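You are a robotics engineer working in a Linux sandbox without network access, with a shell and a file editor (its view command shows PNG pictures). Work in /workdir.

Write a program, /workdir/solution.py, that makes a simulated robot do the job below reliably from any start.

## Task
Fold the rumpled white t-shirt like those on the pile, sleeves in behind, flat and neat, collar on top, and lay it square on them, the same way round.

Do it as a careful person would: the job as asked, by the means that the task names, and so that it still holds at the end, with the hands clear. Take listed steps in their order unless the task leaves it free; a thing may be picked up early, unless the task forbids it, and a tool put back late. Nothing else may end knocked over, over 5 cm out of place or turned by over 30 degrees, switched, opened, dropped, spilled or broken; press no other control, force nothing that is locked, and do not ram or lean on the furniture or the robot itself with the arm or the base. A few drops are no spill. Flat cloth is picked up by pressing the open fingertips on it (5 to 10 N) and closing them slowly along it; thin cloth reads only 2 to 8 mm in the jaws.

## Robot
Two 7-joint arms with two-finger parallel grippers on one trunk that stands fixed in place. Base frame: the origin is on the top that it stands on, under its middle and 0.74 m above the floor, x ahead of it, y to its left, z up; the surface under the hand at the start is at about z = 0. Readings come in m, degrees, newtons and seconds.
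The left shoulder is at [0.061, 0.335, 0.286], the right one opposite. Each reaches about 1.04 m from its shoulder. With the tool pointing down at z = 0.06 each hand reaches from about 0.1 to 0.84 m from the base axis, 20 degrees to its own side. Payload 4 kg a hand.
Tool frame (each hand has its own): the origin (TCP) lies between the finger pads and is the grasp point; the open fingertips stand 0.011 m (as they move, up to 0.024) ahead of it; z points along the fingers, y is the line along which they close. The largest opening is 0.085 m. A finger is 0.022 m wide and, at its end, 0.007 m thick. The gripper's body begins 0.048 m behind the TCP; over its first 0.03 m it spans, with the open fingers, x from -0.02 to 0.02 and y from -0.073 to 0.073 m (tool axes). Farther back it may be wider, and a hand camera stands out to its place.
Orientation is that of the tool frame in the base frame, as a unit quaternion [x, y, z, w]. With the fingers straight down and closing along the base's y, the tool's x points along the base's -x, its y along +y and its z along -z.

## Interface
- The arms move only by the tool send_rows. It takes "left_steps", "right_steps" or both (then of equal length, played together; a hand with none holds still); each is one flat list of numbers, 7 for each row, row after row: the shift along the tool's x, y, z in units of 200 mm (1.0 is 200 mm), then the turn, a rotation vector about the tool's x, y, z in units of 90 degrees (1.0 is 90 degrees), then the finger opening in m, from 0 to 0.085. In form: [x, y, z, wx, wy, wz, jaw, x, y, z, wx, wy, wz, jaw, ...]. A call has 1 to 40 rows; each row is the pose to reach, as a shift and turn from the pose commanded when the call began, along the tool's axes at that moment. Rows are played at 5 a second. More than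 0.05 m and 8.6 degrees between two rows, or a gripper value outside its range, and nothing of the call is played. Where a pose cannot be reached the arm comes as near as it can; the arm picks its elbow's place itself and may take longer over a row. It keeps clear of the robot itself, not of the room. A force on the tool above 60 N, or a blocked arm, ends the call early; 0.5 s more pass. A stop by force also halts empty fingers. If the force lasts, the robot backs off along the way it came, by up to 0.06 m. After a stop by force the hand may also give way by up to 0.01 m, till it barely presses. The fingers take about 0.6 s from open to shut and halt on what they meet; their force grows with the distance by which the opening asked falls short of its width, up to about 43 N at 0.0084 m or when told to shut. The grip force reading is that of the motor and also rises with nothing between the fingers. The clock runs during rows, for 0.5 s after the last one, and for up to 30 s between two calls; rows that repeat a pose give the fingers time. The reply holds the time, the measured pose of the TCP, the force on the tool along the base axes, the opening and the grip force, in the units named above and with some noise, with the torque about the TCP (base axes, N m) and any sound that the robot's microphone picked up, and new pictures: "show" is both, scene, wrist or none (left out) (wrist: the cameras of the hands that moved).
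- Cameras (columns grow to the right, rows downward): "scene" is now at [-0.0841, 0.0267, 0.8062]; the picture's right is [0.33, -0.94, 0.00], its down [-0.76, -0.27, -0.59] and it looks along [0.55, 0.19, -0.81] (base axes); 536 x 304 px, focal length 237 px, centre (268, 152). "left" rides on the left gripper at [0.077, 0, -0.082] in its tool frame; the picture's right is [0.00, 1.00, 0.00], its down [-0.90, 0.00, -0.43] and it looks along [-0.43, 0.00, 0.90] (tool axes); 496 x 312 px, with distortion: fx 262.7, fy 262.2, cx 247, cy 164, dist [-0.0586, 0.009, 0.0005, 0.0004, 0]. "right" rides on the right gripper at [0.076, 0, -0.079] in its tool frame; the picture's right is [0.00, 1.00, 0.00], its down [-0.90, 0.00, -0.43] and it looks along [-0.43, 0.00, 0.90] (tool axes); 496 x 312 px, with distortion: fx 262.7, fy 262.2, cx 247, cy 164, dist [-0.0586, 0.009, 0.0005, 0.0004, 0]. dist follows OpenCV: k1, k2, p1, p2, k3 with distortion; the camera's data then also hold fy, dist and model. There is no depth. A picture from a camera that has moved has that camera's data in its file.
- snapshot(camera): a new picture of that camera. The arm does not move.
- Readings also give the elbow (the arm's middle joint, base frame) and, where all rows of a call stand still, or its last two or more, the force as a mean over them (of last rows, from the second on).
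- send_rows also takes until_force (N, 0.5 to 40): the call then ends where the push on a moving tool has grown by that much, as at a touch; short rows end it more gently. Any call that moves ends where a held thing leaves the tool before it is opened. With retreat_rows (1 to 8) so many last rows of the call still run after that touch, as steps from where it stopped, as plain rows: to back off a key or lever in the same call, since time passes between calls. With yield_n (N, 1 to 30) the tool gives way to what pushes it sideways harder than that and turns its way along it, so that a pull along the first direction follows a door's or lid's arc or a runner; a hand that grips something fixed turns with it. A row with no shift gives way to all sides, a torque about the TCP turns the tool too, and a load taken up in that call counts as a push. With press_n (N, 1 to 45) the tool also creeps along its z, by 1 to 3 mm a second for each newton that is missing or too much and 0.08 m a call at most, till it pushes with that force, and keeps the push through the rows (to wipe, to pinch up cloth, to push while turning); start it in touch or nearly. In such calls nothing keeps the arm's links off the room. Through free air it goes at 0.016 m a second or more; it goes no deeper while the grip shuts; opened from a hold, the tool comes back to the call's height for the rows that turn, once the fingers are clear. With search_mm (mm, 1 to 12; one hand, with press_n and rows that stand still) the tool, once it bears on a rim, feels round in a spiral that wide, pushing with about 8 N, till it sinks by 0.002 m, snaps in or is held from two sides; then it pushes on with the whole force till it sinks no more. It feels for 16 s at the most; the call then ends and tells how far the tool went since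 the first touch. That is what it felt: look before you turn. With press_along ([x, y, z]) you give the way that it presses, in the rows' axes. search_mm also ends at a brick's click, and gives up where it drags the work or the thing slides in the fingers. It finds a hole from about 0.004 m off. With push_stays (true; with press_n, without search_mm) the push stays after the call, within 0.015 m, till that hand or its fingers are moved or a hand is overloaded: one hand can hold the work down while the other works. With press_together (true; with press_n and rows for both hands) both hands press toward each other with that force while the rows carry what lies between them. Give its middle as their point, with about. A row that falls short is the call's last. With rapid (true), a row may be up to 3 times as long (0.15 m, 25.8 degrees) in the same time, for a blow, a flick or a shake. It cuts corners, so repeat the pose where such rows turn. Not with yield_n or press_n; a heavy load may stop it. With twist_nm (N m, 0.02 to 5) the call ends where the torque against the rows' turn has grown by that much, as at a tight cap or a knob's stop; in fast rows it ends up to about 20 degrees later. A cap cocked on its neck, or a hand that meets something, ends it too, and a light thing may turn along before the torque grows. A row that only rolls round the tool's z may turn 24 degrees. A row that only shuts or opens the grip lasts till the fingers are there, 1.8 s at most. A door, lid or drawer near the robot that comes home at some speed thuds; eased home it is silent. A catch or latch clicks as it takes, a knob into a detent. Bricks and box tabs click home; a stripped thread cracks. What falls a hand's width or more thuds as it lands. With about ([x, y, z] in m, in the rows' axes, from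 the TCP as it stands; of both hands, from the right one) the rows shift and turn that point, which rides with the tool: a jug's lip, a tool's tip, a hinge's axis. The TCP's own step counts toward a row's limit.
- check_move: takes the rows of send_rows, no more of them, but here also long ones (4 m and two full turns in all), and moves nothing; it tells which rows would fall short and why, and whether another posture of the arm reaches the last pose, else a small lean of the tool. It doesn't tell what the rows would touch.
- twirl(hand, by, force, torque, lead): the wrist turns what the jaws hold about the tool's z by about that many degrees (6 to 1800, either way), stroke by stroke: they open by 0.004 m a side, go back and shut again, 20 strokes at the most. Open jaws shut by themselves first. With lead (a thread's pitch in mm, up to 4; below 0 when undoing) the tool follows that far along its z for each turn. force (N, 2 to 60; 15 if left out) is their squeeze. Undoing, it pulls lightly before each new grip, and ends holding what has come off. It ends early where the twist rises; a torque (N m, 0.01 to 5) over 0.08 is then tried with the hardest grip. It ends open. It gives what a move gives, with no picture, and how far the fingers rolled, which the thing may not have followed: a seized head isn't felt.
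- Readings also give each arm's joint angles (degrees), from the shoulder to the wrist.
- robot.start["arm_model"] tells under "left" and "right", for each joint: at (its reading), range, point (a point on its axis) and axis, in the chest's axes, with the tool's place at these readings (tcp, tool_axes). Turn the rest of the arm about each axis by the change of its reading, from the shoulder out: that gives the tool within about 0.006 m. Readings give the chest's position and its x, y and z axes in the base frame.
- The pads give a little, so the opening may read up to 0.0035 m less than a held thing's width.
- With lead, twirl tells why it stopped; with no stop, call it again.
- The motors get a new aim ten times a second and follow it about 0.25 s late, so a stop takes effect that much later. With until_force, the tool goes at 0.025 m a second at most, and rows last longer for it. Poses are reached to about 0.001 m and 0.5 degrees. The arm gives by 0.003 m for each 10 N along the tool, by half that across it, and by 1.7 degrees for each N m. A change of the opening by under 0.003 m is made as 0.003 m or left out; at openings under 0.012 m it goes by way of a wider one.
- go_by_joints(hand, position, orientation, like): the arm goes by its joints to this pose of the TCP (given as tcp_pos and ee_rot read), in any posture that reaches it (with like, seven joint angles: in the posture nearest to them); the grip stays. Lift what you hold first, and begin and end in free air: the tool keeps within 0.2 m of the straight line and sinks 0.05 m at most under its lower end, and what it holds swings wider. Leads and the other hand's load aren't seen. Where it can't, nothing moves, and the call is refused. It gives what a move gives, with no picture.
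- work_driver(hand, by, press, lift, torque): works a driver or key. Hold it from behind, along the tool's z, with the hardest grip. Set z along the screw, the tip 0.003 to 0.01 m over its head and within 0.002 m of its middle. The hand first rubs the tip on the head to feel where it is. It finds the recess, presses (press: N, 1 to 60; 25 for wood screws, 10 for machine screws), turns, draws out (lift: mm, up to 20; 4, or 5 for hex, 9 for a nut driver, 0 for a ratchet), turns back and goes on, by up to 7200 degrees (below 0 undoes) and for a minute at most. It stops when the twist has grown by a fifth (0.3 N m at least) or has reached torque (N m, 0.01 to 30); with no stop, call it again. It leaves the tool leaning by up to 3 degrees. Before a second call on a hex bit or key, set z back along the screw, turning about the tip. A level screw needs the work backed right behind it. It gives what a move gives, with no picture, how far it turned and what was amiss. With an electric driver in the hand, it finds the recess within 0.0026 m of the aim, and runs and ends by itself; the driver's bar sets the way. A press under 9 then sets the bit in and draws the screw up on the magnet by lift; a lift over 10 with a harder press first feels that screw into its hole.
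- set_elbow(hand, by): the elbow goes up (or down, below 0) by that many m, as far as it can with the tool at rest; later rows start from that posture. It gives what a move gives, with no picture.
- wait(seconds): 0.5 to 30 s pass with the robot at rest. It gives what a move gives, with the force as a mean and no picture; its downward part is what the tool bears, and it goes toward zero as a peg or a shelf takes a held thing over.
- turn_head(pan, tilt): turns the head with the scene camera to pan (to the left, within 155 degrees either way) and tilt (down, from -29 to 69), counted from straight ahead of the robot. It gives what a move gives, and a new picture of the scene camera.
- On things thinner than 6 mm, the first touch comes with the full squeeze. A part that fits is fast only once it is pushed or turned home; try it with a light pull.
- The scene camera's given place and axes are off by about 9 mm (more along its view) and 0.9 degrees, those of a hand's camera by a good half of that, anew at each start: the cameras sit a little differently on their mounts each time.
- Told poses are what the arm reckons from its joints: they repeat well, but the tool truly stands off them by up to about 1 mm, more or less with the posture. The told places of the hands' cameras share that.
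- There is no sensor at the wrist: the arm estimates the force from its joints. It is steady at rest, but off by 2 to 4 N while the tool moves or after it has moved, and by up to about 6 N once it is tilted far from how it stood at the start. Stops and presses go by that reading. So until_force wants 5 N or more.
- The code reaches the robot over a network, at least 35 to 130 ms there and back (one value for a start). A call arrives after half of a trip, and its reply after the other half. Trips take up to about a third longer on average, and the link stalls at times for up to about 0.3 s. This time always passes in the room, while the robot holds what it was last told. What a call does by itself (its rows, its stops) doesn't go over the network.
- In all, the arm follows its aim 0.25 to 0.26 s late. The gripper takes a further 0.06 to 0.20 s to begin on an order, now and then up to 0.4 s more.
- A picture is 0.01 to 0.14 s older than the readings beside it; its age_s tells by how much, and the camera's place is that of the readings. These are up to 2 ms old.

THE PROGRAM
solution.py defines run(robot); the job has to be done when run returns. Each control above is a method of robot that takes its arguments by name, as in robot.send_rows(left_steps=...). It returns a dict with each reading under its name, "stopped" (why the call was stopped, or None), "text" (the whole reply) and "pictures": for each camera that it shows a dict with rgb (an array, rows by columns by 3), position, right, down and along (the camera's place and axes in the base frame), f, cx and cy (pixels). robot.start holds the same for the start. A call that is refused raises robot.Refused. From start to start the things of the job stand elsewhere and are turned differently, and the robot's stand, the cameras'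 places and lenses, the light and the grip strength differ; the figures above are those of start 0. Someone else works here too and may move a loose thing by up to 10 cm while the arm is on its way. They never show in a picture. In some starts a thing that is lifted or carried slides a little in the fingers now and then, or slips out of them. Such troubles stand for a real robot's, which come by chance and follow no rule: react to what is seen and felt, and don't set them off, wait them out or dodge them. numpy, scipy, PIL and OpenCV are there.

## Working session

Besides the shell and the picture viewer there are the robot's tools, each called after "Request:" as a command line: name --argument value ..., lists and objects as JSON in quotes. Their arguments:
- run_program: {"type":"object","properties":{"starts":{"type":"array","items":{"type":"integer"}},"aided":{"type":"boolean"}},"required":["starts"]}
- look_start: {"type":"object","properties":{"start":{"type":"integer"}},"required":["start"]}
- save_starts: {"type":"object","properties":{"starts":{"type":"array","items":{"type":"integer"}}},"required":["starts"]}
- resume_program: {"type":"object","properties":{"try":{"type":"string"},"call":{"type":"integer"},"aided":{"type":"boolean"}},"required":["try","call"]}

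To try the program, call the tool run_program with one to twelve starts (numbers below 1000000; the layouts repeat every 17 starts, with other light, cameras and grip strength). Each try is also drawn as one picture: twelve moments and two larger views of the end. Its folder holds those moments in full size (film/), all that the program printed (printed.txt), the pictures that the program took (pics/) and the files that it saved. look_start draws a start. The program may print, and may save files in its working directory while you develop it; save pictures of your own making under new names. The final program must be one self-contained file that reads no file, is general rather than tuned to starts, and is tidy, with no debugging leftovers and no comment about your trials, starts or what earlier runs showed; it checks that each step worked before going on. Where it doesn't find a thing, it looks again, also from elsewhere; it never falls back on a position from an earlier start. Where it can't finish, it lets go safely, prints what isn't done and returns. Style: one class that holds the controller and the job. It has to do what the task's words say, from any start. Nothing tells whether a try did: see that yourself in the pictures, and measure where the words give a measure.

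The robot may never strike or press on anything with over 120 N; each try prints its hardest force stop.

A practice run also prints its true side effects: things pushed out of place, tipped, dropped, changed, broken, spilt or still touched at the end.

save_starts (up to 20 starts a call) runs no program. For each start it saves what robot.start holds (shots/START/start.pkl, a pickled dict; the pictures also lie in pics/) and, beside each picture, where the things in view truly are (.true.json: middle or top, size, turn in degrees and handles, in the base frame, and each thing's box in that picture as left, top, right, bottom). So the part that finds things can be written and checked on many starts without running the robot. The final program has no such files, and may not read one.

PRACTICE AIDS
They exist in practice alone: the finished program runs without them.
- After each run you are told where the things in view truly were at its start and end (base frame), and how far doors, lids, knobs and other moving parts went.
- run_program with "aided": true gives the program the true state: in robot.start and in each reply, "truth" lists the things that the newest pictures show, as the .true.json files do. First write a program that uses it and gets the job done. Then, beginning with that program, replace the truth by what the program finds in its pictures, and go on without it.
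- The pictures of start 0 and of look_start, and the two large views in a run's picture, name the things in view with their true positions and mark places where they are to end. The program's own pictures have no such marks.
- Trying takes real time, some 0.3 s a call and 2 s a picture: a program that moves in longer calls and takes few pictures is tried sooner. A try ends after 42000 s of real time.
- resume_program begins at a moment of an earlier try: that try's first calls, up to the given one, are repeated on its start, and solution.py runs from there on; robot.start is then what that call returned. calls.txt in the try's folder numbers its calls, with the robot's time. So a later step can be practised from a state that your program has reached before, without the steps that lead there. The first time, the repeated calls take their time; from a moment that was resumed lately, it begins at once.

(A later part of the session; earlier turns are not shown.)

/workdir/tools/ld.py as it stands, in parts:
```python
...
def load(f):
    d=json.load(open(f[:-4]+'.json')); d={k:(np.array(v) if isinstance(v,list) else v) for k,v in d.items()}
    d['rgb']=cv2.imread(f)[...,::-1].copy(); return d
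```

Request:
run_program --starts '[17,23,28,20,21,30,24,25,27,31,33,32]' --aided true

```text
start 17: the program ran to its end; ended at 238 s after 99 calls; force stops 0; side effects: none; picture: runs/011_start17/film.png
truly, at the start (base frame, m): white printed t-shirt middle [0.438, 0.297, 0.024], its own corners (two of the hem, then the upper outer ends) [[0.456, 0.322, 0.001], [0.431, 0.317, 0.001], [0.415, 0.248, 0.001], [0.399, 0.37, 0.007]], the middle of its top edge [0.477, 0.251, 0.01], 23% lying open; folded t-shirt middle [0.504, 0.668, 0.031], turned -133.0 degrees; folded t-shirt middle [0.514, 0.664, 0.01], turned -136.0 degrees
truly, at the end (base frame, m): white printed t-shirt middle [0.438, 0.297, 0.024], its own corners (two of the hem, then the upper outer ends) [[0.456, 0.322, 0.001], [0.431, 0.317, 0.001], [0.415, 0.248, 0.001], [0.399, 0.37, 0.007]], the middle of its top edge [0.477, 0.251, 0.01], 23% lying open; folded t-shirt middle [0.504, 0.668, 0.031], turned -133.0 degrees; folded t-shirt middle [0.514, 0.664, 0.01], turned -136.0 degrees

start 23: the program ran to its end; ended at 290 s after 133 calls; force stops 0; side effects: none; picture: runs/011_start23/film.png
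truly, at the start (base frame, m): white printed t-shirt middle [0.28, 0.376, 0.024], its own corners (two of the hem, then the upper outer ends) [[0.299, 0.4, 0.001], [0.274, 0.396, 0.001], [0.255, 0.328, 0.001], [0.244, 0.45, 0.007]], the middle of its top edge [0.317, 0.328, 0.01], 23% lying open; folded t-shirt middle [0.456, 0.645, 0.031], turned -135.0 degrees; folded t-shirt middle [0.465, 0.64, 0.01], turned -138.0 degrees
truly, at the end (base frame, m): white printed t-shirt middle [0.28, 0.376, 0.024], its own corners (two of the hem, then the upper outer ends) [[0.299, 0.4, 0.001], [0.274, 0.396, 0.001], [0.255, 0.328, 0.001], [0.244, 0.45, 0.007]], the middle of its top edge [0.317, 0.328, 0.01], 23% lying open

start 28: the program ran to its end; ended at 243 s after 99 calls; force stops 0; side effects: none; picture: runs/011_start28/film.png
truly, at the start (base frame, m): white printed t-shirt middle [0.368, 0.28, 0.024], its own corners (two of the hem, then the upper outer ends) [[0.38, 0.308, 0.001], [0.358, 0.297, 0.001], [0.357, 0.227, 0.001], [0.314, 0.341, 0.007]], the middle of its top edge [0.417, 0.243, 0.01], 23% lying open; folded t-shirt middle [0.595, 0.502, 0.031], turned -136.0 degrees; folded t-shirt middle [0.604, 0.496, 0.01], turned -138.0 degrees
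truly, at the end (base frame, m): white printed t-shirt middle [0.368, 0.28, 0.024], its own corners (two of the hem, then the upper outer ends) [[0.38, 0.308, 0.001], [0.358, 0.297, 0.001], [0.357, 0.227, 0.001], [0.314, 0.341, 0.007]], the middle of its top edge [0.417, 0.243, 0.01], 23% lying open; folded t-shirt middle [0.595, 0.502, 0.031], turned -136.0 degrees; folded t-shirt middle [0.604, 0.496, 0.01], turned -138.0 degrees

start 20: the program ran to its end; ended at 233 s after 96 calls; force stops 0; side effects: none; picture: runs/011_start20/film.png
truly, at the start (base frame, m): white printed t-shirt middle [0.239, -0.055, 0.024], its own corners (two of the hem, then the upper outer ends) [[0.227, -0.027, 0.001], [0.218, -0.051, 0.001], [0.269, -0.101, 0.001], [0.156, -0.052, 0.007]], the middle of its top edge [0.299, -0.046, 0.01], 23% lying open; folded t-shirt middle [0.247, 0.23, 0.031], turned -89.0 degrees; folded t-shirt middle [0.257, 0.233, 0.01], turned -92.0 degrees
truly, at the end (base frame, m): white printed t-shirt middle [0.239, -0.055, 0.024], its own corners (two of the hem, then the upper outer ends) [[0.227, -0.027, 0.001], [0.218, -0.051, 0.001], [0.269, -0.101, 0.001], [0.156, -0.052, 0.007]], the middle of its top edge [0.299, -0.046, 0.01], 23% lying open; folded t-shirt middle [0.247, 0.23, 0.031], turned -89.0 degrees; folded t-shirt middle [0.257, 0.233, 0.01], turned -92.0 degrees

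start 21: the program ran to its end; ended at 374 s after 134 calls; force stops 0; side effects: none; picture: runs/011_start21/film.png
truly, at the start (base frame, m): white printed t-shirt middle [0.169, -0.139, 0.024], its own corners (two of the hem, then the upper outer ends) [[0.191, -0.161, 0.001], [0.19, -0.136, 0.001], [0.124, -0.11, 0.001], [0.246, -0.11, 0.007]], the middle of its top edge [0.118, -0.171, 0.01], 23% lying open; folded t-shirt middle [0.466, -0.284, 0.031], turned 139.0 degrees; folded t-shirt middle [0.462, -0.297, 0.01], turned 137.0 degrees
truly, at the end (base frame, m): white printed t-shirt middle [0.169, -0.139, 0.024], its own corners (two of the hem, then the upper outer ends) [[0.191, -0.161, 0.001], [0.19, -0.136, 0.001], [0.124, -0.11, 0.001], [0.246, -0.11, 0.007]], the middle of its top edge [0.118, -0.171, 0.01], 23% lying open; folded t-shirt middle [0.466, -0.284, 0.031], turned 139.0 degrees; folded t-shirt middle [0.462, -0.297, 0.01], turned 137.0 degrees

start 30: the program ran to its end; ended at 298 s after 121 calls; force stops 0; side effects: none; picture: runs/011_start30/film.png
truly, at the start (base frame, m): white printed t-shirt middle [0.378, 0.344, 0.024], its own corners (two of the hem, then the upper outer ends) [[0.395, 0.37, 0.001], [0.371, 0.364, 0.001], [0.358, 0.294, 0.001], [0.335, 0.415, 0.007]], the middle of its top edge [0.42, 0.3, 0.01], 23% lying open; folded t-shirt middle [0.493, 0.684, 0.031], turned -134.0 degrees; folded t-shirt middle [0.502, 0.679, 0.01], turned -137.0 degrees
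truly, at the end (base frame, m): white printed t-shirt middle [0.378, 0.344, 0.024], its own corners (two of the hem, then the upper outer ends) [[0.395, 0.37, 0.001], [0.371, 0.364, 0.001], [0.358, 0.294, 0.001], [0.335, 0.415, 0.007]], the middle of its top edge [0.42, 0.3, 0.01], 23% lying open; folded t-shirt middle [0.493, 0.684, 0.031], turned -134.0 degrees; folded t-shirt middle [0.502, 0.679, 0.01], turned -137.0 degrees

start 24: the program ran to its end; ended at 122 s after 60 calls; force stops 1, the hardest at 60 N; side effects: none; picture: runs/011_start24/film.png
truly, at the start (base frame, m): white printed t-shirt middle [0.337, 0.493, 0.024], its own corners (two of the hem, then the upper outer ends) [[0.355, 0.517, 0.001], [0.33, 0.513, 0.001], [0.313, 0.444, 0.001], [0.299, 0.566, 0.007]], the middle of its top edge [0.375, 0.446, 0.01], 23% lying open; folded t-shirt middle [0.466, 0.739, 0.031], turned -134.0 degrees
truly, at the end (base frame, m): white printed t-shirt middle [0.337, 0.493, 0.024], its own corners (two of the hem, then the upper outer ends) [[0.355, 0.517, 0.001], [0.33, 0.513, 0.001], [0.313, 0.444, 0.001], [0.299, 0.566, 0.007]], the middle of its top edge [0.375, 0.446, 0.01], 23% lying open

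start 25: the program ran to its end; ended at 256 s after 101 calls; force stops 0; side effects: none; picture: runs/011_start25/film.png
truly, at the start (base frame, m): white printed t-shirt middle [0.269, -0.186, 0.024], its own corners (two of the hem, then the upper outer ends) [[0.297, -0.199, 0.001], [0.287, -0.176, 0.001], [0.216, -0.174, 0.001], [0.332, -0.133, 0.007]], the middle of its top edge [0.232, -0.234, 0.01], 23% lying open; folded t-shirt middle [0.58, -0.279, 0.031], turned 131.0 degrees; folded t-shirt middle [0.572, -0.285, 0.01], turned 128.0 degrees
truly, at the end (base frame, m): white printed t-shirt middle [0.269, -0.186, 0.024], its own corners (two of the hem, then the upper outer ends) [[0.297, -0.199, 0.001], [0.287, -0.176, 0.001], [0.216, -0.174, 0.001], [0.332, -0.133, 0.007]], the middle of its top edge [0.232, -0.234, 0.01], 23% lying open; folded t-shirt middle [0.58, -0.279, 0.031], turned 131.0 degrees; folded t-shirt middle [0.572, -0.285, 0.01], turned 128.0 degrees

start 27: the program ran to its end; ended at 194 s after 90 calls; force stops 0; side effects: pressed on leaflet shelf with the arm or base; picture: runs/011_start27/film.png
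truly, at the start (base frame, m): white printed t-shirt middle [0.176, -0.136, 0.024], its own corners (two of the hem, then the upper outer ends) [[0.203, -0.151, 0.001], [0.195, -0.127, 0.001], [0.125, -0.118, 0.001], [0.244, -0.089, 0.007]], the middle of its top edge [0.134, -0.179, 0.01], 23% lying open; folded t-shirt middle [0.482, -0.257, 0.031], turned 132.0 degrees; folded t-shirt middle [0.475, -0.264, 0.01], turned 129.0 degrees
truly, at the end (base frame, m): white printed t-shirt middle [0.176, -0.136, 0.024], its own corners (two of the hem, then the upper outer ends) [[0.203, -0.151, 0.001], [0.195, -0.127, 0.001], [0.125, -0.118, 0.001], [0.244, -0.089, 0.007]], the middle of its top edge [0.134, -0.179, 0.01], 23% lying open

start 31: the program ran to its end; ended at 342 s after 142 calls; force stops 0; side effects: none; picture: runs/011_start31/film.png
truly, at the start (base frame, m): white printed t-shirt middle [0.326, 0.342, 0.024], its own corners (two of the hem, then the upper outer ends) [[0.347, 0.364, 0.001], [0.322, 0.362, 0.001], [0.298, 0.295, 0.001], [0.296, 0.418, 0.007]], the middle of its top edge [0.359, 0.291, 0.01], 24% lying open; folded t-shirt middle [0.561, 0.576, 0.031], turned -139.0 degrees; folded t-shirt middle [0.568, 0.569, 0.01], turned -141.0 degrees
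truly, at the end (base frame, m): white printed t-shirt middle [0.326, 0.342, 0.024], its own corners (two of the hem, then the upper outer ends) [[0.347, 0.364, 0.001], [0.322, 0.362, 0.001], [0.298, 0.295, 0.001], [0.296, 0.418, 0.007]], the middle of its top edge [0.359, 0.291, 0.01], 24% lying open; folded t-shirt middle [0.561, 0.576, 0.031], turned -139.0 degrees; folded t-shirt middle [0.568, 0.569, 0.01], turned -141.0 degrees

start 33: the program ran to its end; ended at 69 s after 31 calls; force stops 0; side effects: none; picture: runs/011_start33/film.png
truly, at the start (base frame, m): white printed t-shirt middle [0.207, -0.087, 0.024], its own corners (two of the hem, then the upper outer ends) [[0.23, -0.108, 0.001], [0.228, -0.083, 0.001], [0.161, -0.059, 0.001], [0.284, -0.056, 0.007]], the middle of its top edge [0.157, -0.121, 0.01], 23% lying open; folded t-shirt middle [0.523, -0.25, 0.031], turned 144.0 degrees; folded t-shirt middle [0.523, -0.266, 0.01], turned 141.0 degrees
truly, at the end (base frame, m): white printed t-shirt middle [0.207, -0.087, 0.024], its own corners (two of the hem, then the upper outer ends) [[0.23, -0.108, 0.001], [0.228, -0.083, 0.001], [0.161, -0.059, 0.001], [0.284, -0.056, 0.007]], the middle of its top edge [0.157, -0.121, 0.01], 23% lying open; folded t-shirt middle [0.523, -0.25, 0.031], turned 144.0 degrees; folded t-shirt middle [0.523, -0.266, 0.01], turned 141.0 degrees

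start 32: the program ran to its end; ended at 244 s after 100 calls; force stops 0; side effects: none; picture: runs/011_start32/film.png
truly, at the start (base frame, m): white printed t-shirt middle [0.411, 0.346, 0.024], its own corners (two of the hem, then the upper outer ends) [[0.415, 0.377, 0.001], [0.396, 0.36, 0.001], [0.415, 0.292, 0.001], [0.342, 0.391, 0.007]], the middle of its top edge [0.468, 0.325, 0.01], 23% lying open; folded t-shirt middle [0.447, 0.679, 0.031], turned -128.0 degrees; folded t-shirt middle [0.462, 0.677, 0.01], turned -130.0 degrees
truly, at the end (base frame, m): white printed t-shirt middle [0.411, 0.346, 0.024], its own corners (two of the hem, then the upper outer ends) [[0.415, 0.377, 0.001], [0.396, 0.36, 0.001], [0.415, 0.292, 0.001], [0.342, 0.391, 0.007]], the middle of its top edge [0.468, 0.325, 0.01], 23% lying open; folded t-shirt middle [0.447, 0.679, 0.031], turned -128.0 degrees; folded t-shirt middle [0.462, 0.677, 0.01], turned -130.0 degrees
```

```bash
cd /workdir && for d in runs/010_* runs/011_*; do echo "== $d $(stat -c %y $d/log.txt | cut -c12-19)"; grep -E "^pile|again|over:|not done|REFUSED|STOP|Error|BUDGET|CHECK" $d/log.txt | cut -c1-210 | head -7; done
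```

```text
== runs/010_start0 20:09:30
pile (0.499,0.673) -45 0.217x0.185 top 0.039 fill 0.93 [([0.504, 0.668, 0.031], -133.0), ([0.514, 0.664, 0.01], -136.0)]
pile (0.498,0.673) -44 0.217x0.184 top 0.039 fill 0.94 [([0.504, 0.668, 0.031], -133.0), ([0.514, 0.664, 0.01], -136.0)]
== runs/010_start1 20:09:50
pile (0.321,0.425) -39 0.213x0.183 top 0.039 fill 0.94 [([0.323, 0.424, 0.031], -129.0), ([0.337, 0.421, 0.01], -132.0)]
pile (0.321,0.426) -40 0.213x0.183 top 0.039 fill 0.93 [([0.323, 0.424, 0.031], -129.0), ([0.337, 0.421, 0.01], -132.0)]
== runs/010_start10 20:14:36
pile (0.491,-0.253) -137 0.217x0.184 top 0.029 fill 0.93 [([0.482, -0.257, 0.031], 132.0), ([0.475, -0.264, 0.01], 129.0)]
trying again: a move ended early: out of reach
   CHECK ['let_go', 'spread_out', 'run'] right hand would fall short: row 6 (row 6: the arm would meet the other arm; short by 0.004 m and 4.0 degrees; another posture of the arm reaches the last pose)
[43] t=123.2 real=17 36 move<carry<lay_face_down<spread_out STOP=stopped in row 18 (right hand): the arm was blocked (upper arm on something outside); the commanded pose is now the measured one
trying again: a move ended early: stopped in row 18 (right hand): the arm was blocked (upper arm on something outside); the commanded pose is now the measured one
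   CHECK ['let_go', 'spread_out', 'run'] right hand would fall short: row 3, 4, 5, 6, 7, 8, 9, 10, 11, 12, 13, 14, 15 (row 3: the arm would meet the other arm; short by 0.028 m and 0.0 degrees; another posture 
[59] t=162.1 real=15 36 move<carry<lay_face_down<spread_out STOP=stopped in row 18 (right hand): the arm was blocked (forearm on something outside); the commanded pose is now the measured one
== runs/010_start12 20:15:08
pile (0.652,-0.338) -127 0.210x0.178 top 0.039 fill 0.93 [([0.647, -0.345, 0.031], 144.0), ([0.647, -0.361, 0.01], 141.0)]
  REFUSED go_by_joints it found no way there; nothing moved
starting over: the left hand cannot get there: it found no way there; nothing moved
   CHECK ['carry', 'carry', 'open_up'] right hand would fall short: row 9, 10 (row 9: the arm would meet the robot's body; short by 0.024 m and 2.0 degrees; another posture of the arm reaches the last pose)
trying again: a move ended early: out of reach
   CHECK ['carry', 'carry', 'open_up'] right hand would fall short: row 10 (row 10: the arm would meet the robot's body; short by 0.009 m and 1.0 degrees; another posture of the arm reaches the last pose)
trying again: a move ended early: out of reach
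== runs/010_start16 20:14:41
pile (0.526,-0.249) -127 0.208x0.177 top 0.033 fill 0.93 [([0.523, -0.25, 0.031], 144.0), ([0.523, -0.266, 0.01], 141.0)]
[33] t=85.4 real=20 34 move<carry<lay_face_down<spread_out STOP=stopped in row 17 (right hand): the arm was blocked (forearm on something outside); the commanded pose is now the measured one
trying again: a move ended early: stopped in row 17 (right hand): the arm was blocked (forearm on something outside); the commanded pose is now the measured one
[37] t=95.2 real=15 35 move<travel<watch<look STOP=stopped in row 14 (right hand): the arm was blocked (forearm on something outside); the commanded pose is now the measured one
[46] t=122.2 real=18 34 move<carry<lay_face_down<spread_out STOP=stopped in row 16 (right hand): the arm was blocked (upper arm on something outside); the commanded pose is now the measured one
trying again: a move ended early: stopped in row 16 (right hand): the arm was blocked (upper arm on something outside); the commanded pose is now the measured one
[58] t=155.5 real=17 34 move<carry<lay_face_down<spread_out STOP=stopped in row 16 (right hand): the arm was blocked (upper arm on something outside); the commanded pose is now the measured one
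== runs/010_start2 20:09:50
pile (0.465,0.608) -42 0.214x0.182 top 0.035 fill 0.93 [([0.475, 0.603, 0.031], -132.0), ([0.486, 0.599, 0.01], -135.0)]
pile (0.465,0.608) -42 0.214x0.182 top 0.035 fill 0.93 [([0.475, 0.603, 0.031], -132.0), ([0.486, 0.599, 0.01], -135.0)]
   CHECK ['carry', 'carry', 'stack'] left hand would fall short: row 12, 13, 14, 15, 16, 17, 18, 19, 20 (row 12: joint 6, 7 at its end (1 is at the shoulder); short by 0.018 m and 119.0 degrees; another posture
== runs/010_start3 20:09:30
pile (0.248,0.234) 0 0.219x0.177 top 0.035 fill 0.93 [([0.247, 0.229, 0.031], -89.0), ([0.257, 0.233, 0.01], -92.0)]
pile (0.235,0.229) 0 0.211x0.178 top 0.035 fill 0.95 [([0.247, 0.229, 0.031], -89.0), ([0.257, 0.233, 0.01], -92.0)]
== runs/010_start4 20:10:00
pile (0.471,-0.275) -131 0.210x0.178 top 0.037 fill 0.93 [([0.466, -0.284, 0.031], 139.0), ([0.462, -0.297, 0.01], 137.0)]
pile (0.471,-0.275) -130 0.210x0.178 top 0.037 fill 0.93 [([0.466, -0.284, 0.031], 139.0), ([0.462, -0.297, 0.01], 137.0)]
== runs/010_start5 20:13:56
pile (0.662,-0.369) -141 0.213x0.181 top 0.035 fill 0.93 [([0.649, -0.372, 0.031], 128.0), ([0.64, -0.377, 0.01], 126.0)]
trying again: a move ended early: out of reach
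trying again: a move ended early: out of reach
  REFUSED go_by_joints it found no way there; nothing moved
trying again: the right hand cannot get there: it found no way there; nothing moved
  REFUSED go_by_joints it found no way there; nothing moved
trying again: the right hand cannot get there: it found no way there; nothing moved
== runs/010_start7 20:04:32
pile None [([0.466, 0.739, 0.031], -134.0), ([0.476, 0.734, 0.01], -137.0)]
pile (0.467,0.741) -45 0.204x0.173 top 0.039 fill 0.93 [([0.466, 0.739, 0.031], -134.0), ([0.476, 0.734, 0.01], -137.0)]
trying again: a move ended early: out of reach
  REFUSED go_by_joints it found no way there; nothing moved
starting over: the left hand cannot get there: it found no way there; nothing moved
  REFUSED go_by_joints it found no way there; nothing moved
starting over: the left hand cannot get there: it found no way there; nothing moved
== runs/010_start8 20:10:00
pile (0.586,-0.273) -139 0.211x0.179 top 0.037 fill 0.93 [([0.58, -0.279, 0.031], 131.0), ([0.572, -0.285, 0.01], 128.0)]
pile (0.586,-0.273) -139 0.211x0.179 top 0.037 fill 0.93 [([0.58, -0.279, 0.031], 131.0), ([0.572, -0.285, 0.01], 128.0)]
== runs/010_start9 20:10:27
pile (0.580,0.557) -39 0.211x0.179 top 0.035 fill 0.93 [([0.589, 0.556, 0.031], -129.0), ([0.604, 0.553, 0.01], -131.0)]
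pile (0.579,0.557) -40 0.210x0.178 top 0.035 fill 0.93 [([0.589, 0.556, 0.031], -129.0), ([0.604, 0.553, 0.01], -131.0)]
== runs/011_start17 20:26:41
pile (0.498,0.671) -43 0.213x0.181 top 0.037 fill 0.93 [([0.504, 0.668, 0.031], -133.0), ([0.514, 0.664, 0.01], -136.0)]
pile (0.498,0.671) -43 0.213x0.180 top 0.037 fill 0.94 [([0.504, 0.668, 0.031], -133.0), ([0.514, 0.664, 0.01], -136.0)]
== runs/011_start20 20:26:28
pile (0.245,0.234) 0 0.216x0.177 top 0.039 fill 0.93 [([0.247, 0.23, 0.031], -89.0), ([0.257, 0.233, 0.01], -92.0)]
pile (0.242,0.229) 0 0.208x0.177 top 0.039 fill 0.94 [([0.247, 0.23, 0.031], -89.0), ([0.257, 0.233, 0.01], -92.0)]
== runs/011_start21 20:31:51
pile (0.463,-0.278) -132 0.207x0.175 top 0.037 fill 0.94 [([0.466, -0.284, 0.031], 139.0), ([0.462, -0.297, 0.01], 137.0)]
   CHECK ['carry', 'carry', 'open_up'] right hand would fall short: row 9, 10, 11 (row 9: the arm would meet the robot's body; short by 0.034 m and 4.0 degrees; another posture of the arm reaches the last pose)
trying again: a move ended early: out of reach
   CHECK ['carry', 'carry', 'open_up'] right hand would fall short: row 9, 10, 11 (row 9: the arm would meet the robot's body; short by 0.035 m and 4.0 degrees; another posture of the arm reaches the last pose)
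trying again: a move ended early: out of reach
  REFUSED go_by_joints it found no way there; nothing moved
  REFUSED go_by_joints it found no way there; nothing moved
== runs/011_start23 20:28:32
pile None [([0.456, 0.645, 0.031], -135.0), ([0.465, 0.64, 0.01], -138.0)]
pile (0.459,0.646) -45 0.214x0.180 top 0.037 fill 0.94 [([0.456, 0.645, 0.031], -135.0), ([0.465, 0.64, 0.01], -138.0)]
trying again: a move ended early: out of reach
trying again: a move ended early: out of reach
  REFUSED go_by_joints it found no way there; nothing moved
[59] t=136.3 real=5 go_by_joints repose<travel<watch<look STOP=stopped (right hand): the arm was blocked (forearm on something outside); the commanded pose is now the measured one
[60] t=137.3 real=4 1 move<repose<travel<watch STOP=stopped in row 1 (right hand): the arm was blocked (forearm on something outside); the commanded pose is now the measured one
== runs/011_start24 20:21:03
pile None [([0.466, 0.739, 0.031], -134.0), ([0.476, 0.734, 0.01], -137.0)]
pile (0.462,0.744) -45 0.214x0.182 top 0.035 fill 0.94 [([0.466, 0.739, 0.031], -134.0), ([0.476, 0.734, 0.01], -137.0)]
trying again: a move ended early: out of reach
[38] t=95.3 real=6 go_by_joints repose<travel<watch<look STOP=stopped (right hand): the arm was blocked (forearm on something outside); the commanded pose is now the measured one
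[39] t=96.4 real=3 1 move<repose<travel<watch STOP=stopped in row 1 (right hand): the arm was blocked (forearm on something outside); the commanded pose is now the measured one
[42] t=100.5 real=2 go_by_joints repose<travel<watch<look STOP=stopped (right hand): the force on the tool passed its limit at 60 N (the readings are from after the stop); the commanded pose is now the measured
[43] t=101.5 real=3 1 move<repose<travel<watch STOP=stopped in row 1 (right hand): the arm was blocked (forearm on something outside); the commanded pose is now the measured one
== runs/011_start25 20:26:58
pile (0.580,-0.277) -139 0.217x0.183 top 0.035 fill 0.93 [([0.58, -0.279, 0.031], 131.0), ([0.572, -0.285, 0.01], 128.0)]
pile (0.580,-0.277) -139 0.216x0.183 top 0.035 fill 0.93 [([0.58, -0.279, 0.031], 131.0), ([0.572, -0.285, 0.01], 128.0)]
   CHECK ['carry', 'carry', 'stack'] right hand would fall short: row 13, 14, 15, 16, 17, 18, 19, 20 (row 13: joint 6, 7 at its end (1 is at the shoulder); short by 0.006 m and 76.0 degrees; another posture of 
== runs/011_start27 20:24:22
pile (0.482,-0.255) -137 0.210x0.178 top 0.039 fill 0.93 [([0.482, -0.257, 0.031], 132.0), ([0.475, -0.264, 0.01], 129.0)]
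   CHECK ['carry', 'carry', 'open_up'] right hand would fall short: row 9 (row 9: the arm would meet the robot's body; short by 0.05 m and 1.0 degrees; another posture of the arm reaches the last pose)
trying again: a move ended early: out of reach
[39] t=92.9 real=7 go_by_joints repose<travel<watch<look STOP=stopped (right hand): the arm was blocked (forearm on something outside); the commanded pose is now the measured one
[41] t=99.8 real=3 10 move<repose<travel<watch STOP=stopped in row 2 (right hand): the arm was blocked (forearm on something outside); the commanded pose is now the measured one
[42] t=101.8 real=4 40 move<travel<watch<look STOP=stopped in row 6 (left hand): the arm was blocked (hand on the other arm); the commanded pose is now the measured one
[43] t=104.9 real=6 go_by_joints repose<travel<watch<look STOP=stopped (right hand): the arm was blocked (hand on the other arm); the commanded pose is now the measured one
== runs/011_start28 20:26:24
pile (0.595,0.510) -45 0.210x0.179 top 0.039 fill 0.94 [([0.595, 0.502, 0.031], -136.0), ([0.604, 0.496, 0.01], -138.0)]
pile (0.596,0.510) -45 0.210x0.179 top 0.039 fill 0.94 [([0.595, 0.502, 0.031], -136.0), ([0.604, 0.496, 0.01], -138.0)]
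== runs/011_start30 20:28:57
pile (0.484,0.686) -45 0.215x0.182 top 0.039 fill 0.94 [([0.493, 0.684, 0.031], -134.0), ([0.502, 0.679, 0.01], -137.0)]
trying again: a move ended early: out of reach
pile (0.484,0.686) -44 0.215x0.182 top 0.039 fill 0.94 [([0.493, 0.684, 0.031], -134.0), ([0.502, 0.679, 0.01], -137.0)]
== runs/011_start31 20:30:30
pile None [([0.561, 0.576, 0.031], -139.0), ([0.568, 0.569, 0.01], -141.0)]
pile (0.557,0.585) -48 0.208x0.176 top 0.039 fill 0.93 [([0.561, 0.576, 0.031], -139.0), ([0.568, 0.569, 0.01], -141.0)]
trying again: a move ended early: out of reach
trying again: a move ended early: out of reach
pile (0.556,0.585) -48 0.208x0.176 top 0.039 fill 0.93 [([0.561, 0.576, 0.031], -139.0), ([0.568, 0.569, 0.01], -141.0)]
== runs/011_start32 20:26:23
pile (0.444,0.681) -37 0.214x0.181 top 0.037 fill 0.93 [([0.447, 0.679, 0.031], -128.0), ([0.462, 0.677, 0.01], -130.0)]
pile (0.444,0.681) -39 0.213x0.181 top 0.037 fill 0.93 [([0.447, 0.679, 0.031], -128.0), ([0.462, 0.677, 0.01], -130.0)]
   CHECK ['carry', 'carry', 'stack'] left hand would fall short: row 13, 14, 15, 16, 17, 18, 19, 20 (row 13: joint 6, 7 at its end (1 is at the shoulder); short by 0.022 m and 117.0 degrees; another posture of 
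== runs/011_start33 20:19:04
pile None []
pile None []
  REFUSED go_by_joints it found no way there; nothing moved
  REFUSED go_by_joints it found no way there; nothing moved
not done: the left hand cannot get there: it found no way there; nothing moved
```

```bash
cd /workdir && sed -n 1,140p runs/010_start10/log.txt | cut -c1-190
```

```text
{'dry': True, 'BY_JOINTS': False, 'shape': 'D', 'face': 1, 'real_budget': 900}
[1] t=2.6 real=6 turn_head pan_round<find_table<run
[2] t=4.6 real=5 turn_head pan_round<find_table<run
[3] t=7.9 real=9 turn_head pan_round<find_table<run
[4] t=9.8 real=5 turn_head pan_round<find_table<run
[5] t=11.7 real=4 turn_head pan_round<find_table<run
edges [(45, 0.372, False), (135, 1.062, True), (-135, 0.443, True), (-45, 0.712, False)]
[6] t=13.5 real=5 turn_head pan_round<likely_places<find_pile<run
[7] t=15.7 real=6 turn_head pan_round<likely_places<find_pile<run
[8] t=17.4 real=5 turn_head pan_round<likely_places<find_pile<run
[9] t=23.1 real=17 24 move<travel<watch<find_pile
     l [0.352, 0.074, 0.309] F[-0.7, 1.0, 0.4] w0.0853 g0.1 q[54, 11, 16, 94, -3, 75, 23] de0.01 wall0.71
     r [0.466, -0.324, 0.38] F[0.4, -1.5, -2.2] w0.0853 g0.1 q[-9, 1, -8, 94, -2, 68, -18] de0.01 wall0.25
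[10] t=24.5 real=8 4 move<travel<watch<find_pile
     l [0.336, 0.098, 0.3] F[-0.2, -0.4, 1.0] w0.0853 g0.1 q[56, 8, 18, 99, -3, 73, 3] de0.01 wall0.71
     r [0.468, -0.279, 0.398] F[2.1, 0.2, -2.2] w0.0853 g0.0 q[-5, 0, -12, 93, -1, 68, 1] de0.00 wall0.25
[11] t=25.7 real=6 2 move<travel<watch<measure_pile
     l [0.372, 0.15, 0.3] F[-0.3, 1.7, 0.1] w0.0853 g0.1 q[49, 8, 22, 100, -3, 73, 4] de0.01 wall0.72
     r [0.446, -0.26, 0.317] F[1.1, 0.1, -1.3] w0.0853 g0.0 q[-3, -1, -13, 109, 0, 53, 0] de0.00 wall0.24
box 0.211x0.179 fill 0.94 (0.489,-0.252) 42
[12] t=27.0 real=7 3 move<travel<watch<measure_pile
     l [0.372, 0.149, 0.3] F[-0.4, 0.6, -2.1] w0.0853 g0.0 q[49, 8, 22, 100, -3, 73, 4] de0.01 wall0.72
     r [0.538, -0.244, 0.333] F[-0.7, -0.2, -1.6] w0.0853 g0.0 q[0, 23, -15, 74, 6, 81, -5] de0.03 wall0.36
[13] t=29.8 real=14 3 move<travel<watch<measure_pile
     l [0.372, 0.15, 0.3] F[0.3, 0.2, -1.8] w0.0853 g0.1 q[49, 8, 22, 100, -3, 73, 4] de0.01 wall0.72
     r [0.447, -0.26, 0.317] F[2.0, 0.1, 0.2] w0.0853 g0.0 q[-6, -1, -16, 109, 0, 53, 1] de0.00 wall0.24
box 0.217x0.184 fill 0.93 (0.491,-0.253) 43
pile (0.491,-0.253) -137 0.217x0.184 top 0.029 fill 0.93 [([0.482, -0.257, 0.031], 132.0), ([0.475, -0.264, 0.01], 129.0)]
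edges [(45, 0.377, False), (135, 1.062, True), (-135, 0.443, True), (-45, 0.712, False)]
[14] t=31.5 real=7 turn_head pan_round<likely_places<look<spread_out
[15] t=33.8 real=8 turn_head pan_round<likely_places<look<spread_out
[16] t=35.5 real=6 turn_head pan_round<likely_places<look<spread_out
[17] t=38.1 real=13 8 move<travel<watch<look
     l [0.185, -0.09, 0.459] F[1.2, 1.5, -0.3] w0.0853 g0.1 q[71, 4, -2, 78, 0, 79, 0] de0.01 wall0.71
     r [0.414, -0.393, 0.3] F[-0.2, 1.1, -1.4] w0.0853 g0.1 q[-15, 8, -5, 99, 0, 73, 0] de0.01 wall0.28
LOOK (0.194,-0.138) area 0.035 cut 0
   TRUE {'centre': [0.176, -0.136, 0.024], 'corners': [[0.305, -0.134, 0.012], [0.116, -0.047, 0.011], [0.06, -0.156, 0.002], [0.258, -0.226, 0.027]], 'top_z': 0.068, 'own_corners': [[0.203,
flat m0.28 e11.6 grave True slight True (0.232,0.186) -79
crease m0.52 e8.6 [ 0.96 -0.  ]
drags {'left': (np.float64(4.8), '(0.386,-0.097)', 142), 'right': (np.float64(1.9), '(0.287,-0.190)', 120)}
[18] t=41.8 real=11 8 move<travel<take_up<open_up
     l [0.286, 0.202, 0.3] F[-1.6, -0.9, -1.1] w0.0853 g0.1 q[53, -6, 22, 114, 2, 72, -2] de0.02 wall0.73
[19] t=45.2 real=13 10 move<travel<pinch<take_up
     r [0.294, -0.15, 0.119] F[0.1, -0.4, -0.1] w0.0296 g0.0 q[16, 19, -27, 129, 14, 35, 11] de0.06 wall0.37
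[21] t=48.8 real=11 10 move<pinch<take_up<open_up
     r [0.279, -0.142, 0.105] F[1.3, 0.1, -2.4] w0.0 g27.3 q[20, 20, -25, 131, 17, 31, 5] de0.06 wall0.38
[22] t=56.3 real=29 33 move<open_up<spread_out<run
     l [0.248, -0.076, 0.334] F[1.2, 1.7, -1.5] w0.0853 g0.0 q[67, 7, 2, 97, -1, 59, 0] de0.00 wall0.70
     r [0.052, 0.218, 0.106] F[1.4, -2.0, -1.3] w0.0 g27.5 q[82, 45, -33, 92, 56, 57, -112] de0.11 wall0.49
   !! left hand out of reach, approached as far as the arm can: row 33 (row 33: the arm would meet the other arm; short by 0.028 m and 4.0 degrees)
trying again: a move ended early: out of reach
   audit ['let_go', 'spread_out', 'run']: left 0.0@0 right 0.0@0 clash 5.6@5 of 9
   CHECK ['let_go', 'spread_out', 'run'] right hand would fall short: row 6 (row 6: the arm would meet the other arm; short by 0.004 m and 4.0 degrees; another posture of the arm reaches the
[24] t=60.4 real=15 9 move<let_go<spread_out<run
     r [0.151, 0.137, 0.16] F[-0.1, 0.3, -1.3] w0.0505 g0.2 q[68, 32, -17, 93, 11, 56, -58] de0.05 wall0.46
   audit ['let_go', 'spread_out', 'run']: left 0.0@0 right 0.0@0 clash 4.1@0 of 2
[25] t=61.6 real=4 2 move<let_go<spread_out<run
     l [0.248, -0.076, 0.334] F[1.2, 1.7, -1.3] w0.0505 g0.0 q[67, 7, 2, 97, -1, 59, 0] de0.00 wall0.70
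   audit ['travel', 'watch', 'look']: left 0.0@0 right 0.0@0 clash 2.4@0 of 29
[26] t=68.1 real=23 29 move<travel<watch<look
     l [0.42, 0.329, 0.3] F[0.9, 0.4, -0.2] w0.0853 g0.1 q[34, 9, 40, 100, -6, 74, 7] de0.03 wall0.74
     r [0.143, 0.092, 0.457] F[-1.8, 0.2, -1.1] w0.0853 g0.1 q[53, 4, -28, 79, 2, 79, -2] de0.02 wall0.28
[27] t=70.6 real=10 7 move<travel<watch<look
     l [0.42, 0.33, 0.301] F[0.2, -0.6, -0.3] w0.0853 g0.0 q[34, 9, 40, 100, -6, 73, 8] de0.03 wall0.74
     r [0.309, -0.124, 0.47] F[-0.9, 0.4, -2.4] w0.0853 g0.1 q[31, -2, -7, 79, -1, 97, 1] de0.00 wall0.24
LOOK (0.186,-0.132) area 0.036 cut 0
   TRUE {'centre': [0.176, -0.136, 0.024], 'corners': [[0.305, -0.134, 0.012], [0.116, -0.047, 0.011], [0.06, -0.156, 0.002], [0.258, -0.226, 0.027]], 'top_z': 0.068, 'own_corners': [[0.203,
flat m0.26 e11.8 grave True slight True (0.393,0.113) -148
crease m0.59 e9.2 [ 1.5 -0. ]
drags {'left': (np.float64(4.8), '(0.386,-0.097)', 142), 'right': (np.float64(1.9), '(0.287,-0.190)', 120)}
[28] t=72.8 real=6 1 move<travel<take_up<open_up
     l [0.42, 0.33, 0.299] F[-0.3, -0.4, -1.3] w0.0853 g0.3 q[34, 9, 40, 100, -6, 73, 8] de0.03 wall0.74
[29] t=76.0 real=13 13 move<travel<pinch<take_up
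     r [0.273, -0.106, 0.119] F[0.0, -0.2, 0.9] w0.0296 g0.0 q[35, 19, -13, 127, 8, 35, 76] de0.03 wall0.38
[31] t=78.8 real=9 10 move<pinch<take_up<open_up
     r [0.262, -0.116, 0.106] F[1.0, 0.0, -2.2] w0.0 g27.6 q[36, 19, -13, 130, 8, 31, 76] de0.03 wall0.39
[32] t=87.4 real=28 36 move<open_up<spread_out<run
     l [0.245, -0.103, 0.335] F[0.0, 1.2, -1.0] w0.0853 g0.1 q[73, 9, 8, 95, -2, 58, 2] de0.00 wall0.69
     r [0.055, 0.219, 0.105] F[0.5, 1.0, -2.0] w0.0 g27.9 q[86, 44, -27, 92, 52, 54, -109] de0.09 wall0.48
tip (0.275,-0.169) 120 span 0.446
   TRUE {'centre': [0.176, -0.136, 0.024], 'corners': [[0.305, -0.134, 0.012], [0.116, -0.047, 0.011], [0.06, -0.156, 0.002], [0.258, -0.226, 0.027]], 'top_z': 0.068, 'own_corners': [[0.203,
[33] t=91.6 real=14 13 move<travel<pinch<open_up
     l [0.266, -0.155, 0.12] F[1.4, 1.1, -1.2] w0.0296 g0.0 q[60, 41, -13, 85, 10, 56, 74] de0.04 wall0.66
[35] t=94.5 real=8 10 move<pinch<open_up<spread_out
     l [0.259, -0.141, 0.104] F[1.1, 0.3, -0.9] w0.0 g26.9 q[59, 40, -13, 89, 10, 52, 74] de0.04 wall0.66
CARRY open_up {'right': ['(0.212,0.215)', 53, 22], 'left': ['(0.540,-0.037)', -127, 11]}
   audit ['carry', 'open_up', 'spread_out']: left 0.0@0 right 2.4@14 clash 0.8@32 of 33
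[37] t=102.8 real=33 31 move<carry<open_up<spread_out
     l [0.541, -0.037, 0.116] F[-1.7, 0.6, -3.5] w0.0299 g0.0 q[24, 52, -16, 65, 1, 65, 92] de0.05 wall0.84
     r [0.211, 0.214, 0.116] F[2.4, 1.1, -1.3] w0.0299 g0.0 q[56, 42, -38, 100, 60, 40, -75] de0.12 wall0.52
[38] t=107.2 real=18 18 move<travel<watch<look
     l [0.418, 0.33, 0.3] F[0.6, -0.8, -0.9] w0.0853 g0.1 q[16, 8, 18, 100, -3, 73, 3] de0.01 wall0.75
     r [0.264, -0.058, 0.457] F[-1.4, 1.3, -1.6] w0.0853 g0.0 q[-6, -13, -41, 90, -14, 82, 16] de0.08 wall0.18
LOOK (0.314,-0.011) area 0.104 cut 0
   TRUE {'centre': [0.176, -0.136, 0.024], 'corners': [[0.305, -0.134, 0.012], [0.116, -0.047, 0.011], [0.06, -0.156, 0.002], [0.258, -0.226, 0.027]], 'top_z': 0.068, 'own_corners': [[0.203,
flat m0.90 e5.9 grave True slight True (0.335,0.245) -90
crease m0.99 e0.8 [2.49 0.09]
pairs shoulders-up
[39] t=115.4 real=27 20 move<travel<pinch<lay_face_down
     l [0.46, -0.127, 0.118] F[0.8, 0.9, -1.0] w0.0296 g0.1 q[53, 50, 8, 65, -7, 66, -44] de0.02 wall0.68
     r [0.207, -0.13, 0.121] F[0.7, 0.1, -0.4] w0.0304 g0.1 q[10, 22, -42, 130, 9, 41, 121] de0.09 wall0.38
[41] t=118.2 real=8 10 move<pinch<lay_face_down<spread_out
     l [0.46, -0.111, 0.105] F[-0.5, 1.0, -0.1] w0.0 g24.1 q[52, 49, 8, 70, -7, 62, -43] de0.02 wall0.69
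     r [0.21, -0.114, 0.105] F[0.3, -0.5, -0.5] w0.0 g28.1 q[14, 26, -40, 129, 12, 38, 117] de0.10 wall0.40
CARRY lay_face_down {'left': ['(0.454,-0.007)', -31, 0], 'right': ['(0.237,0.118)', 149, 0]}
   audit ['carry', 'lay_face_down', 'spread_out']: left 0.2@17 right 1.6@17 clash 1.2@37 of 38
[43] t=123.2 real=17 36 move<carry<lay_face_down<spread_out STOP=stopped in row 18 (right hand): the arm was blocked (upper arm on something outside); the commanded pose is now the measured 
     l [0.292, -0.301, 0.406] F[-0.2, 0.9, 1.1] w0.0 g24.4 q[70, 37, 2, 39, -3, 82, -42] de0.00 wall0.62
     r [0.075, -0.185, 0.405] F[-0.1, -0.7, 0.5] w0.0 g27.9 q[18, -30, -26, 105, -13, 103, 110] de0.21 wall0.06
trying again: a move ended early: stopped in row 18 (right hand): the arm was blocked (upper arm on something outside); the commanded pose is now the measured one
[44] t=124.7 real=5 2 move<let_go<spread_out<run
     l [0.292, -0.301, 0.406] F[-0.2, 0.8, 1.1] w0.0496 g0.0 q[70, 37, 2, 39, -3, 82, -42] de0.00 wall0.62
   audit ['let_go', 'spread_out', 'run']: left 0.0@0 right 0.0@0 clash 30.0@4 of 15
   CHECK ['let_go', 'spread_out', 'run'] right hand would fall short: row 3, 4, 5, 6, 7, 8, 9, 10, 11, 12, 13, 14, 15 (row 3: the arm would meet the other arm; short by 0.028 m and 0.0 degre
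[46] t=126.1 real=4 14 move<let_go<spread_out<run
     r [0.145, -0.115, 0.404] F[0.0, 0.2, -2.2] w0.0 g26.8 q[14, -15, -38, 98, -9, 94, 103] de0.09 wall0.15
   !! right hand out of reach, approached as far as the arm can: row 3 (row 3: the arm would meet the other arm; short by 0.028 m and 0.0 degrees)
[47] t=127.5 real=4 1 let_go<spread_out<run
     r [0.144, -0.115, 0.404] F[0.0, 0.3, -2.2] w0.0505 g0.0 q[14, -15, -38, 98, -9, 94, 103] de0.09 wall0.15
[48] t=128.7 real=3 wait let_go<spread_out<run
   audit ['travel', 'watch', 'look']: left 0.7@3 right 1.2@21 clash 13.4@6 of 36
[49] t=131.7 real=9 34 move<travel<watch<look
     l [0.26, -0.223, 0.51] F[0.0, 0.0, 0.6] w0.0621 g0.1 q[60, 30, -28, 34, 18, 97, -38] de0.04 wall0.67
     r [0.144, -0.115, 0.404] F[0.0, 0.3, -2.1] w0.0505 g0.0 q[14, -15, -38, 98, -9, 94, 103] de0.09 wall0.15
   !! left hand out of reach, approached as far as the arm can: row 4 (row 4: the arm would meet the other arm; short by 0.024 m and 3.0 degrees)
[50] t=139.4 real=20 go_by_joints repose<travel<watch<look
     r [0.304, -0.419, 0.299] F[0.2, 1.5, -0.6] w0.0505 g0.0 q[-24, -5, -3, 113, 0, 72, 1] de0.00 wall0.23
[51] t=142.6 real=8 go_by_joints repose<travel<watch<look
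     l [0.18, -0.021, 0.458] F[0.5, 1.0, 0.5] w0.0621 g0.0 q[70, -6, -1, 87, 0, 79, 0] de0.00 wall0.74
[52] t=144.1 real=5 1 move<repose<travel<watch
     l [0.18, -0.022, 0.457] F[0.7, 0.6, -1.7] w0.0853 g0.0 q[70, -6, 0, 87, 0, 79, 1] de0.01 wall0.74
     r [0.304, -0.419, 0.3] F[0.7, 1.4, -0.6] w0.0853 g0.1 q[-24, -5, -3, 113, 0, 72, 1] de0.00 wall0.23
[53] t=146.0 real=7 5 move<travel<watch<look
     l [0.317, 0.12, 0.464] F[-1.2, -0.7, -0.5] w0.0853 g0.1 q[55, -6, 14, 84, 2, 90, -2] de0.02 wall0.73
     r [0.304, -0.419, 0.3] F[0.1, 1.9, -0.5] w0.0853 g0.1 q[-24, -6, -4, 113, 0, 72, 0] de0.00 wall0.23
LOOK (0.313,-0.010) area 0.104 cut 0
   TRUE {'centre': [0.176, -0.136, 0.024], 'corners': [[0.305, -0.134, 0.012], [0.116, -0.047, 0.011], [0.06, -0.156, 0.002], [0.258, -0.226, 0.027]], 'top_z': 0.068, 'own_corners': [[0.203,
flat m0.90 e5.6 grave True slight True (0.334,0.244) -90
crease m0.99 e0.4 [2.49 0.09]
pairs shoulders-up
```

View /workdir/runs/010_start10/film.png

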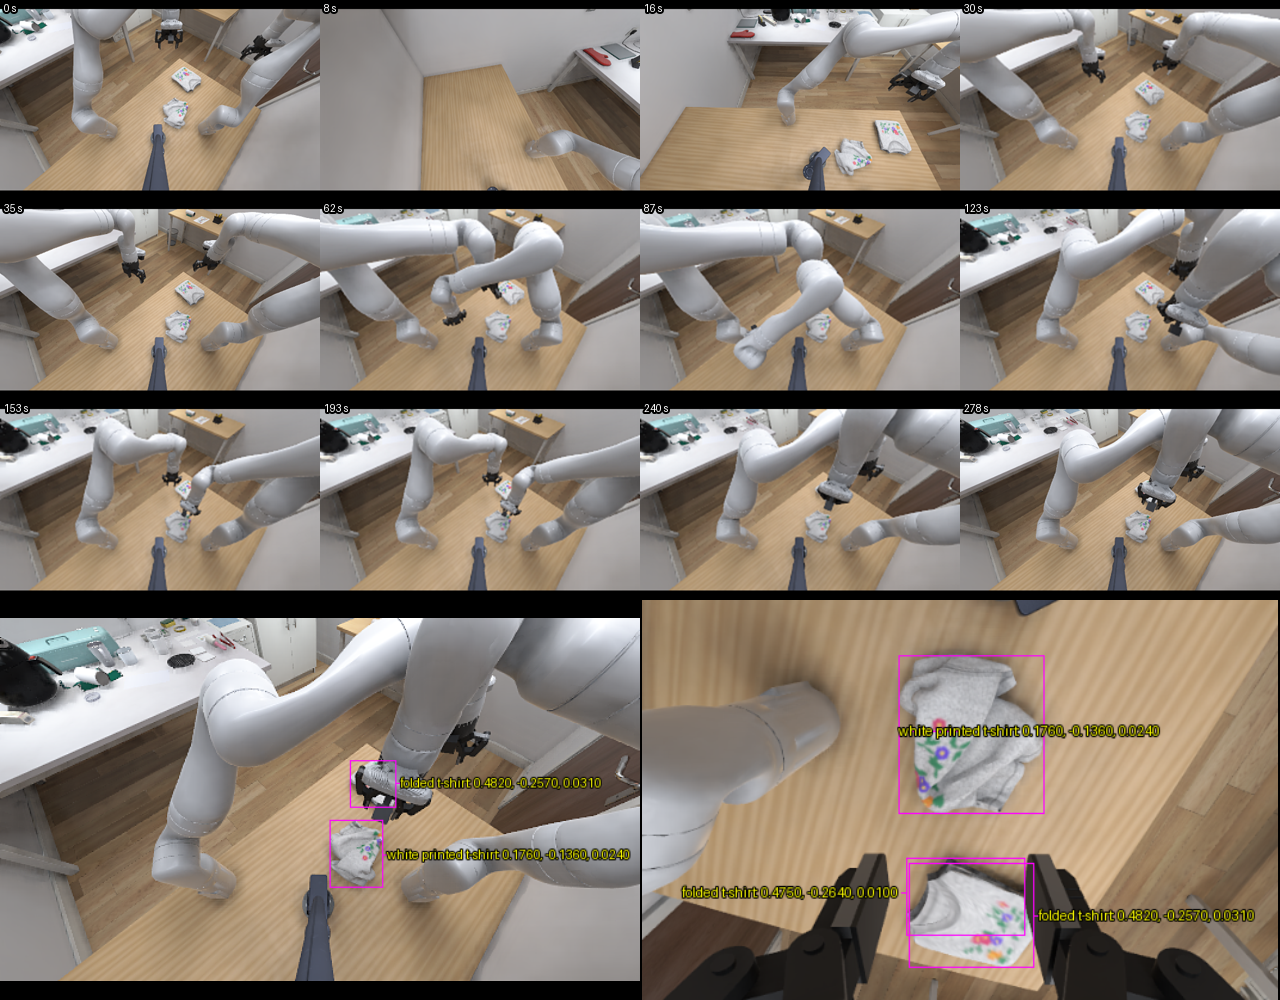

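```bash
cd /workdir && ls runs/010_start10 | head -30; head -c 1500 runs/010_start10/calls.txt; echo; python - <<'E'
import pickle
s=pickle.load(open('shots/10/start.pkl','rb'))
import json
print(json.dumps(s['arm_model'])[:2500])
print(s['left_joint angles'],s['right_joint angles'])
E
grep -h "!!" runs/010*/log.txt runs/011*/log.txt | sed 's/[0-9.]\+/N/g' | sed 's/row N[, N]*/row/' | sort | uniq -c | sort -rn | head -20
```

```text
calls.txt
film
film.png
log.txt
pics
printed.txt
solution.py
v01_measure_pile.png
v02_measure_pile.png
v03_heap.png
v04_heap.png
v05_tip.png
v06_pair.png
v07_pair.png
v08_pair.png
v09_pair.png
v10_pair.png
1 2.6 s turn_head
2 4.6 s turn_head
3 7.9 s turn_head
4 9.8 s turn_head
5 11.7 s turn_head
6 13.5 s turn_head
7 15.7 s turn_head
8 17.4 s turn_head
9 23.1 s send_rows
10 24.5 s send_rows
11 25.7 s send_rows
12 27.0 s send_rows
13 29.8 s send_rows
14 31.5 s turn_head
15 33.8 s turn_head
16 35.5 s turn_head
17 38.1 s send_rows
18 41.8 s send_rows
19 45.2 s send_rows
20 45.4 s check_move
21 48.8 s send_rows
22 56.3 s send_rows
23 56.4 s check_move
24 60.4 s send_rows
25 61.6 s send_rows
26 68.1 s send_rows
27 70.6 s send_rows
28 72.8 s send_rows
29 76.0 s send_rows
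30 76.2 s check_move
31 78.8 s send_rows
32 87.4 s send_rows
33 91.6 s send_rows
34 91.8 s check_move
35 94.5 s send_rows
36 94.7 s check_move
37 102.8 s send_rows
38 107.2 s send_rows
39 115.4 s send_rows
40 115.6 s check_move
41 118.2 s send_rows
42 118.4 s check_move
43 123.2 s send_rows
44 124.7 s send_rows
45 124.8 s check_move
46 126.1 s send_rows
47 127.5 s send_rows
48 128.7 s wait
49 131.7 s send_rows
50 139.4 s go_by_joints
51 142.6 s go_by_joints
52 144.1 s send_rows
53 146.0 s send_rows
54 153.4 s send_rows
55 155.0 s send_rows
56 155.2 s check_move
57 157.8 s send_rows
58 158.0 s check_move
59 162.1 s send_rows
60 163.6 s send_rows
61 163.7 s check_move
62 165.0 s send_rows
63 166.4 s send_rows
64 167.6 s wait
65 170.1 s send_rows
66 179.1 s go_by_joints
67 182.1 s go_by_joints
68 183.5 s send_rows
69 185.2 s send_rows
70 192.7 s send_rows
71 194.3 s send_rows
72 194.5 s check_move
73 197.2 s send_rows
74
{"left": {"at": [43.54, 37.04, -4.74, 43.7, 2.84, 99.38, 133.16], "range": [[-175.0, 175.0], [-126.0, 126.0], [-175.0, 175.0], [2.0, 145.0], [-175.0, 175.0], [-117.0, 117.0], [-175.0, 175.0]], "point": [[0.06, 0.33, -0.1283], [0.0637, 0.3339, 0.0], [0.16, 0.2512, 0.168], [0.2471, 0.1596, 0.3362], [0.3831, 0.0052, 0.3704], [0.4544, -0.0711, 0.3876], [0.4541, -0.0713, 0.2201]], "axis": [[0.0, 0.0, -1.0], [0.6888, 0.7249, 0.0], [0.4366, -0.4149, 0.7983], [0.7343, 0.677, -0.0498], [0.6747, -0.72, 0.1624], [0.7298, 0.6837, -0.0009], [-0.001, -0.0002, -1.0]], "slides": [false, false, false, false, false, false, false], "tcp": [0.454, -0.0713, 0.0781], "tool_axes": [[-1.0, 0.0004, 0.001], [0.0004, 1.0, -0.0002], [-0.001, -0.0002, -1.0]]}, "right": {"at": [-21.11, 24.69, 22.37, 82.38, -9.53, 74.8, -135.87], "range": [[-175.0, 175.0], [-126.0, 126.0], [-175.0, 175.0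], [2.0, 145.0], [-175.0, 175.0], [-117.0, 117.0], [-175.0, 175.0]], "point": [[0.06, -0.33, -0.1283], [0.0581, -0.335, 0.0], [0.1378, -0.3726, 0.1912], [0.2239, -0.3995, 0.3813], [0.3725, -0.5348, 0.3256], [0.446, -0.6059, 0.2978], [0.4462, -0.6056, 0.1304]], "axis": [[0.0, 0.0, 1.0], [0.3601, 0.9329, 0.0], [-0.3897, 0.1504, -0.9086], [0.6555, 0.7383, -0.1589], [-0.6928, 0.6717, 0.2624], [0.6962, 0.7178, 0.0009], [-0.0004, -0.0008, 1.0]], "slides": [false, false, false, false, false, false, false], "tcp": [0.4463, -0.6055, -0.0117], "tool_axes": [[-1.0, -0.0001, -0.0004], [-0.0001, 1.0, 0.0008], [0.0004, 0.0008, -1.0]]}}
[43.5, 37.0, -4.7, 43.7, 2.8, 99.4, 133.2] [-21.1, 24.7, 22.4, 82.4, -9.5, 74.8, -135.9]
     32    !! right hand out of reach, approached as far as the arm can: row(row N: the arm would meet the other arm; short by N m and N degrees)
     17    !! left hand out of reach, approached as far as the arm can: row(row N: the arm would meet the other arm; short by N m and N degrees)
     10    !! right hand out of reach, approached as far as the arm can: row(row N: the arm would meet the robot's body; short by N m and N degrees)
      1    !! right hand out of reach, approached as far as the arm can: row(row N: joint N at its end (N is at the shoulder); short by N m and N degrees)
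      1    !! left hand out of reach, approached as far as the arm can: row(row N: the arm would meet the robot's body; short by N m and N degrees)
```

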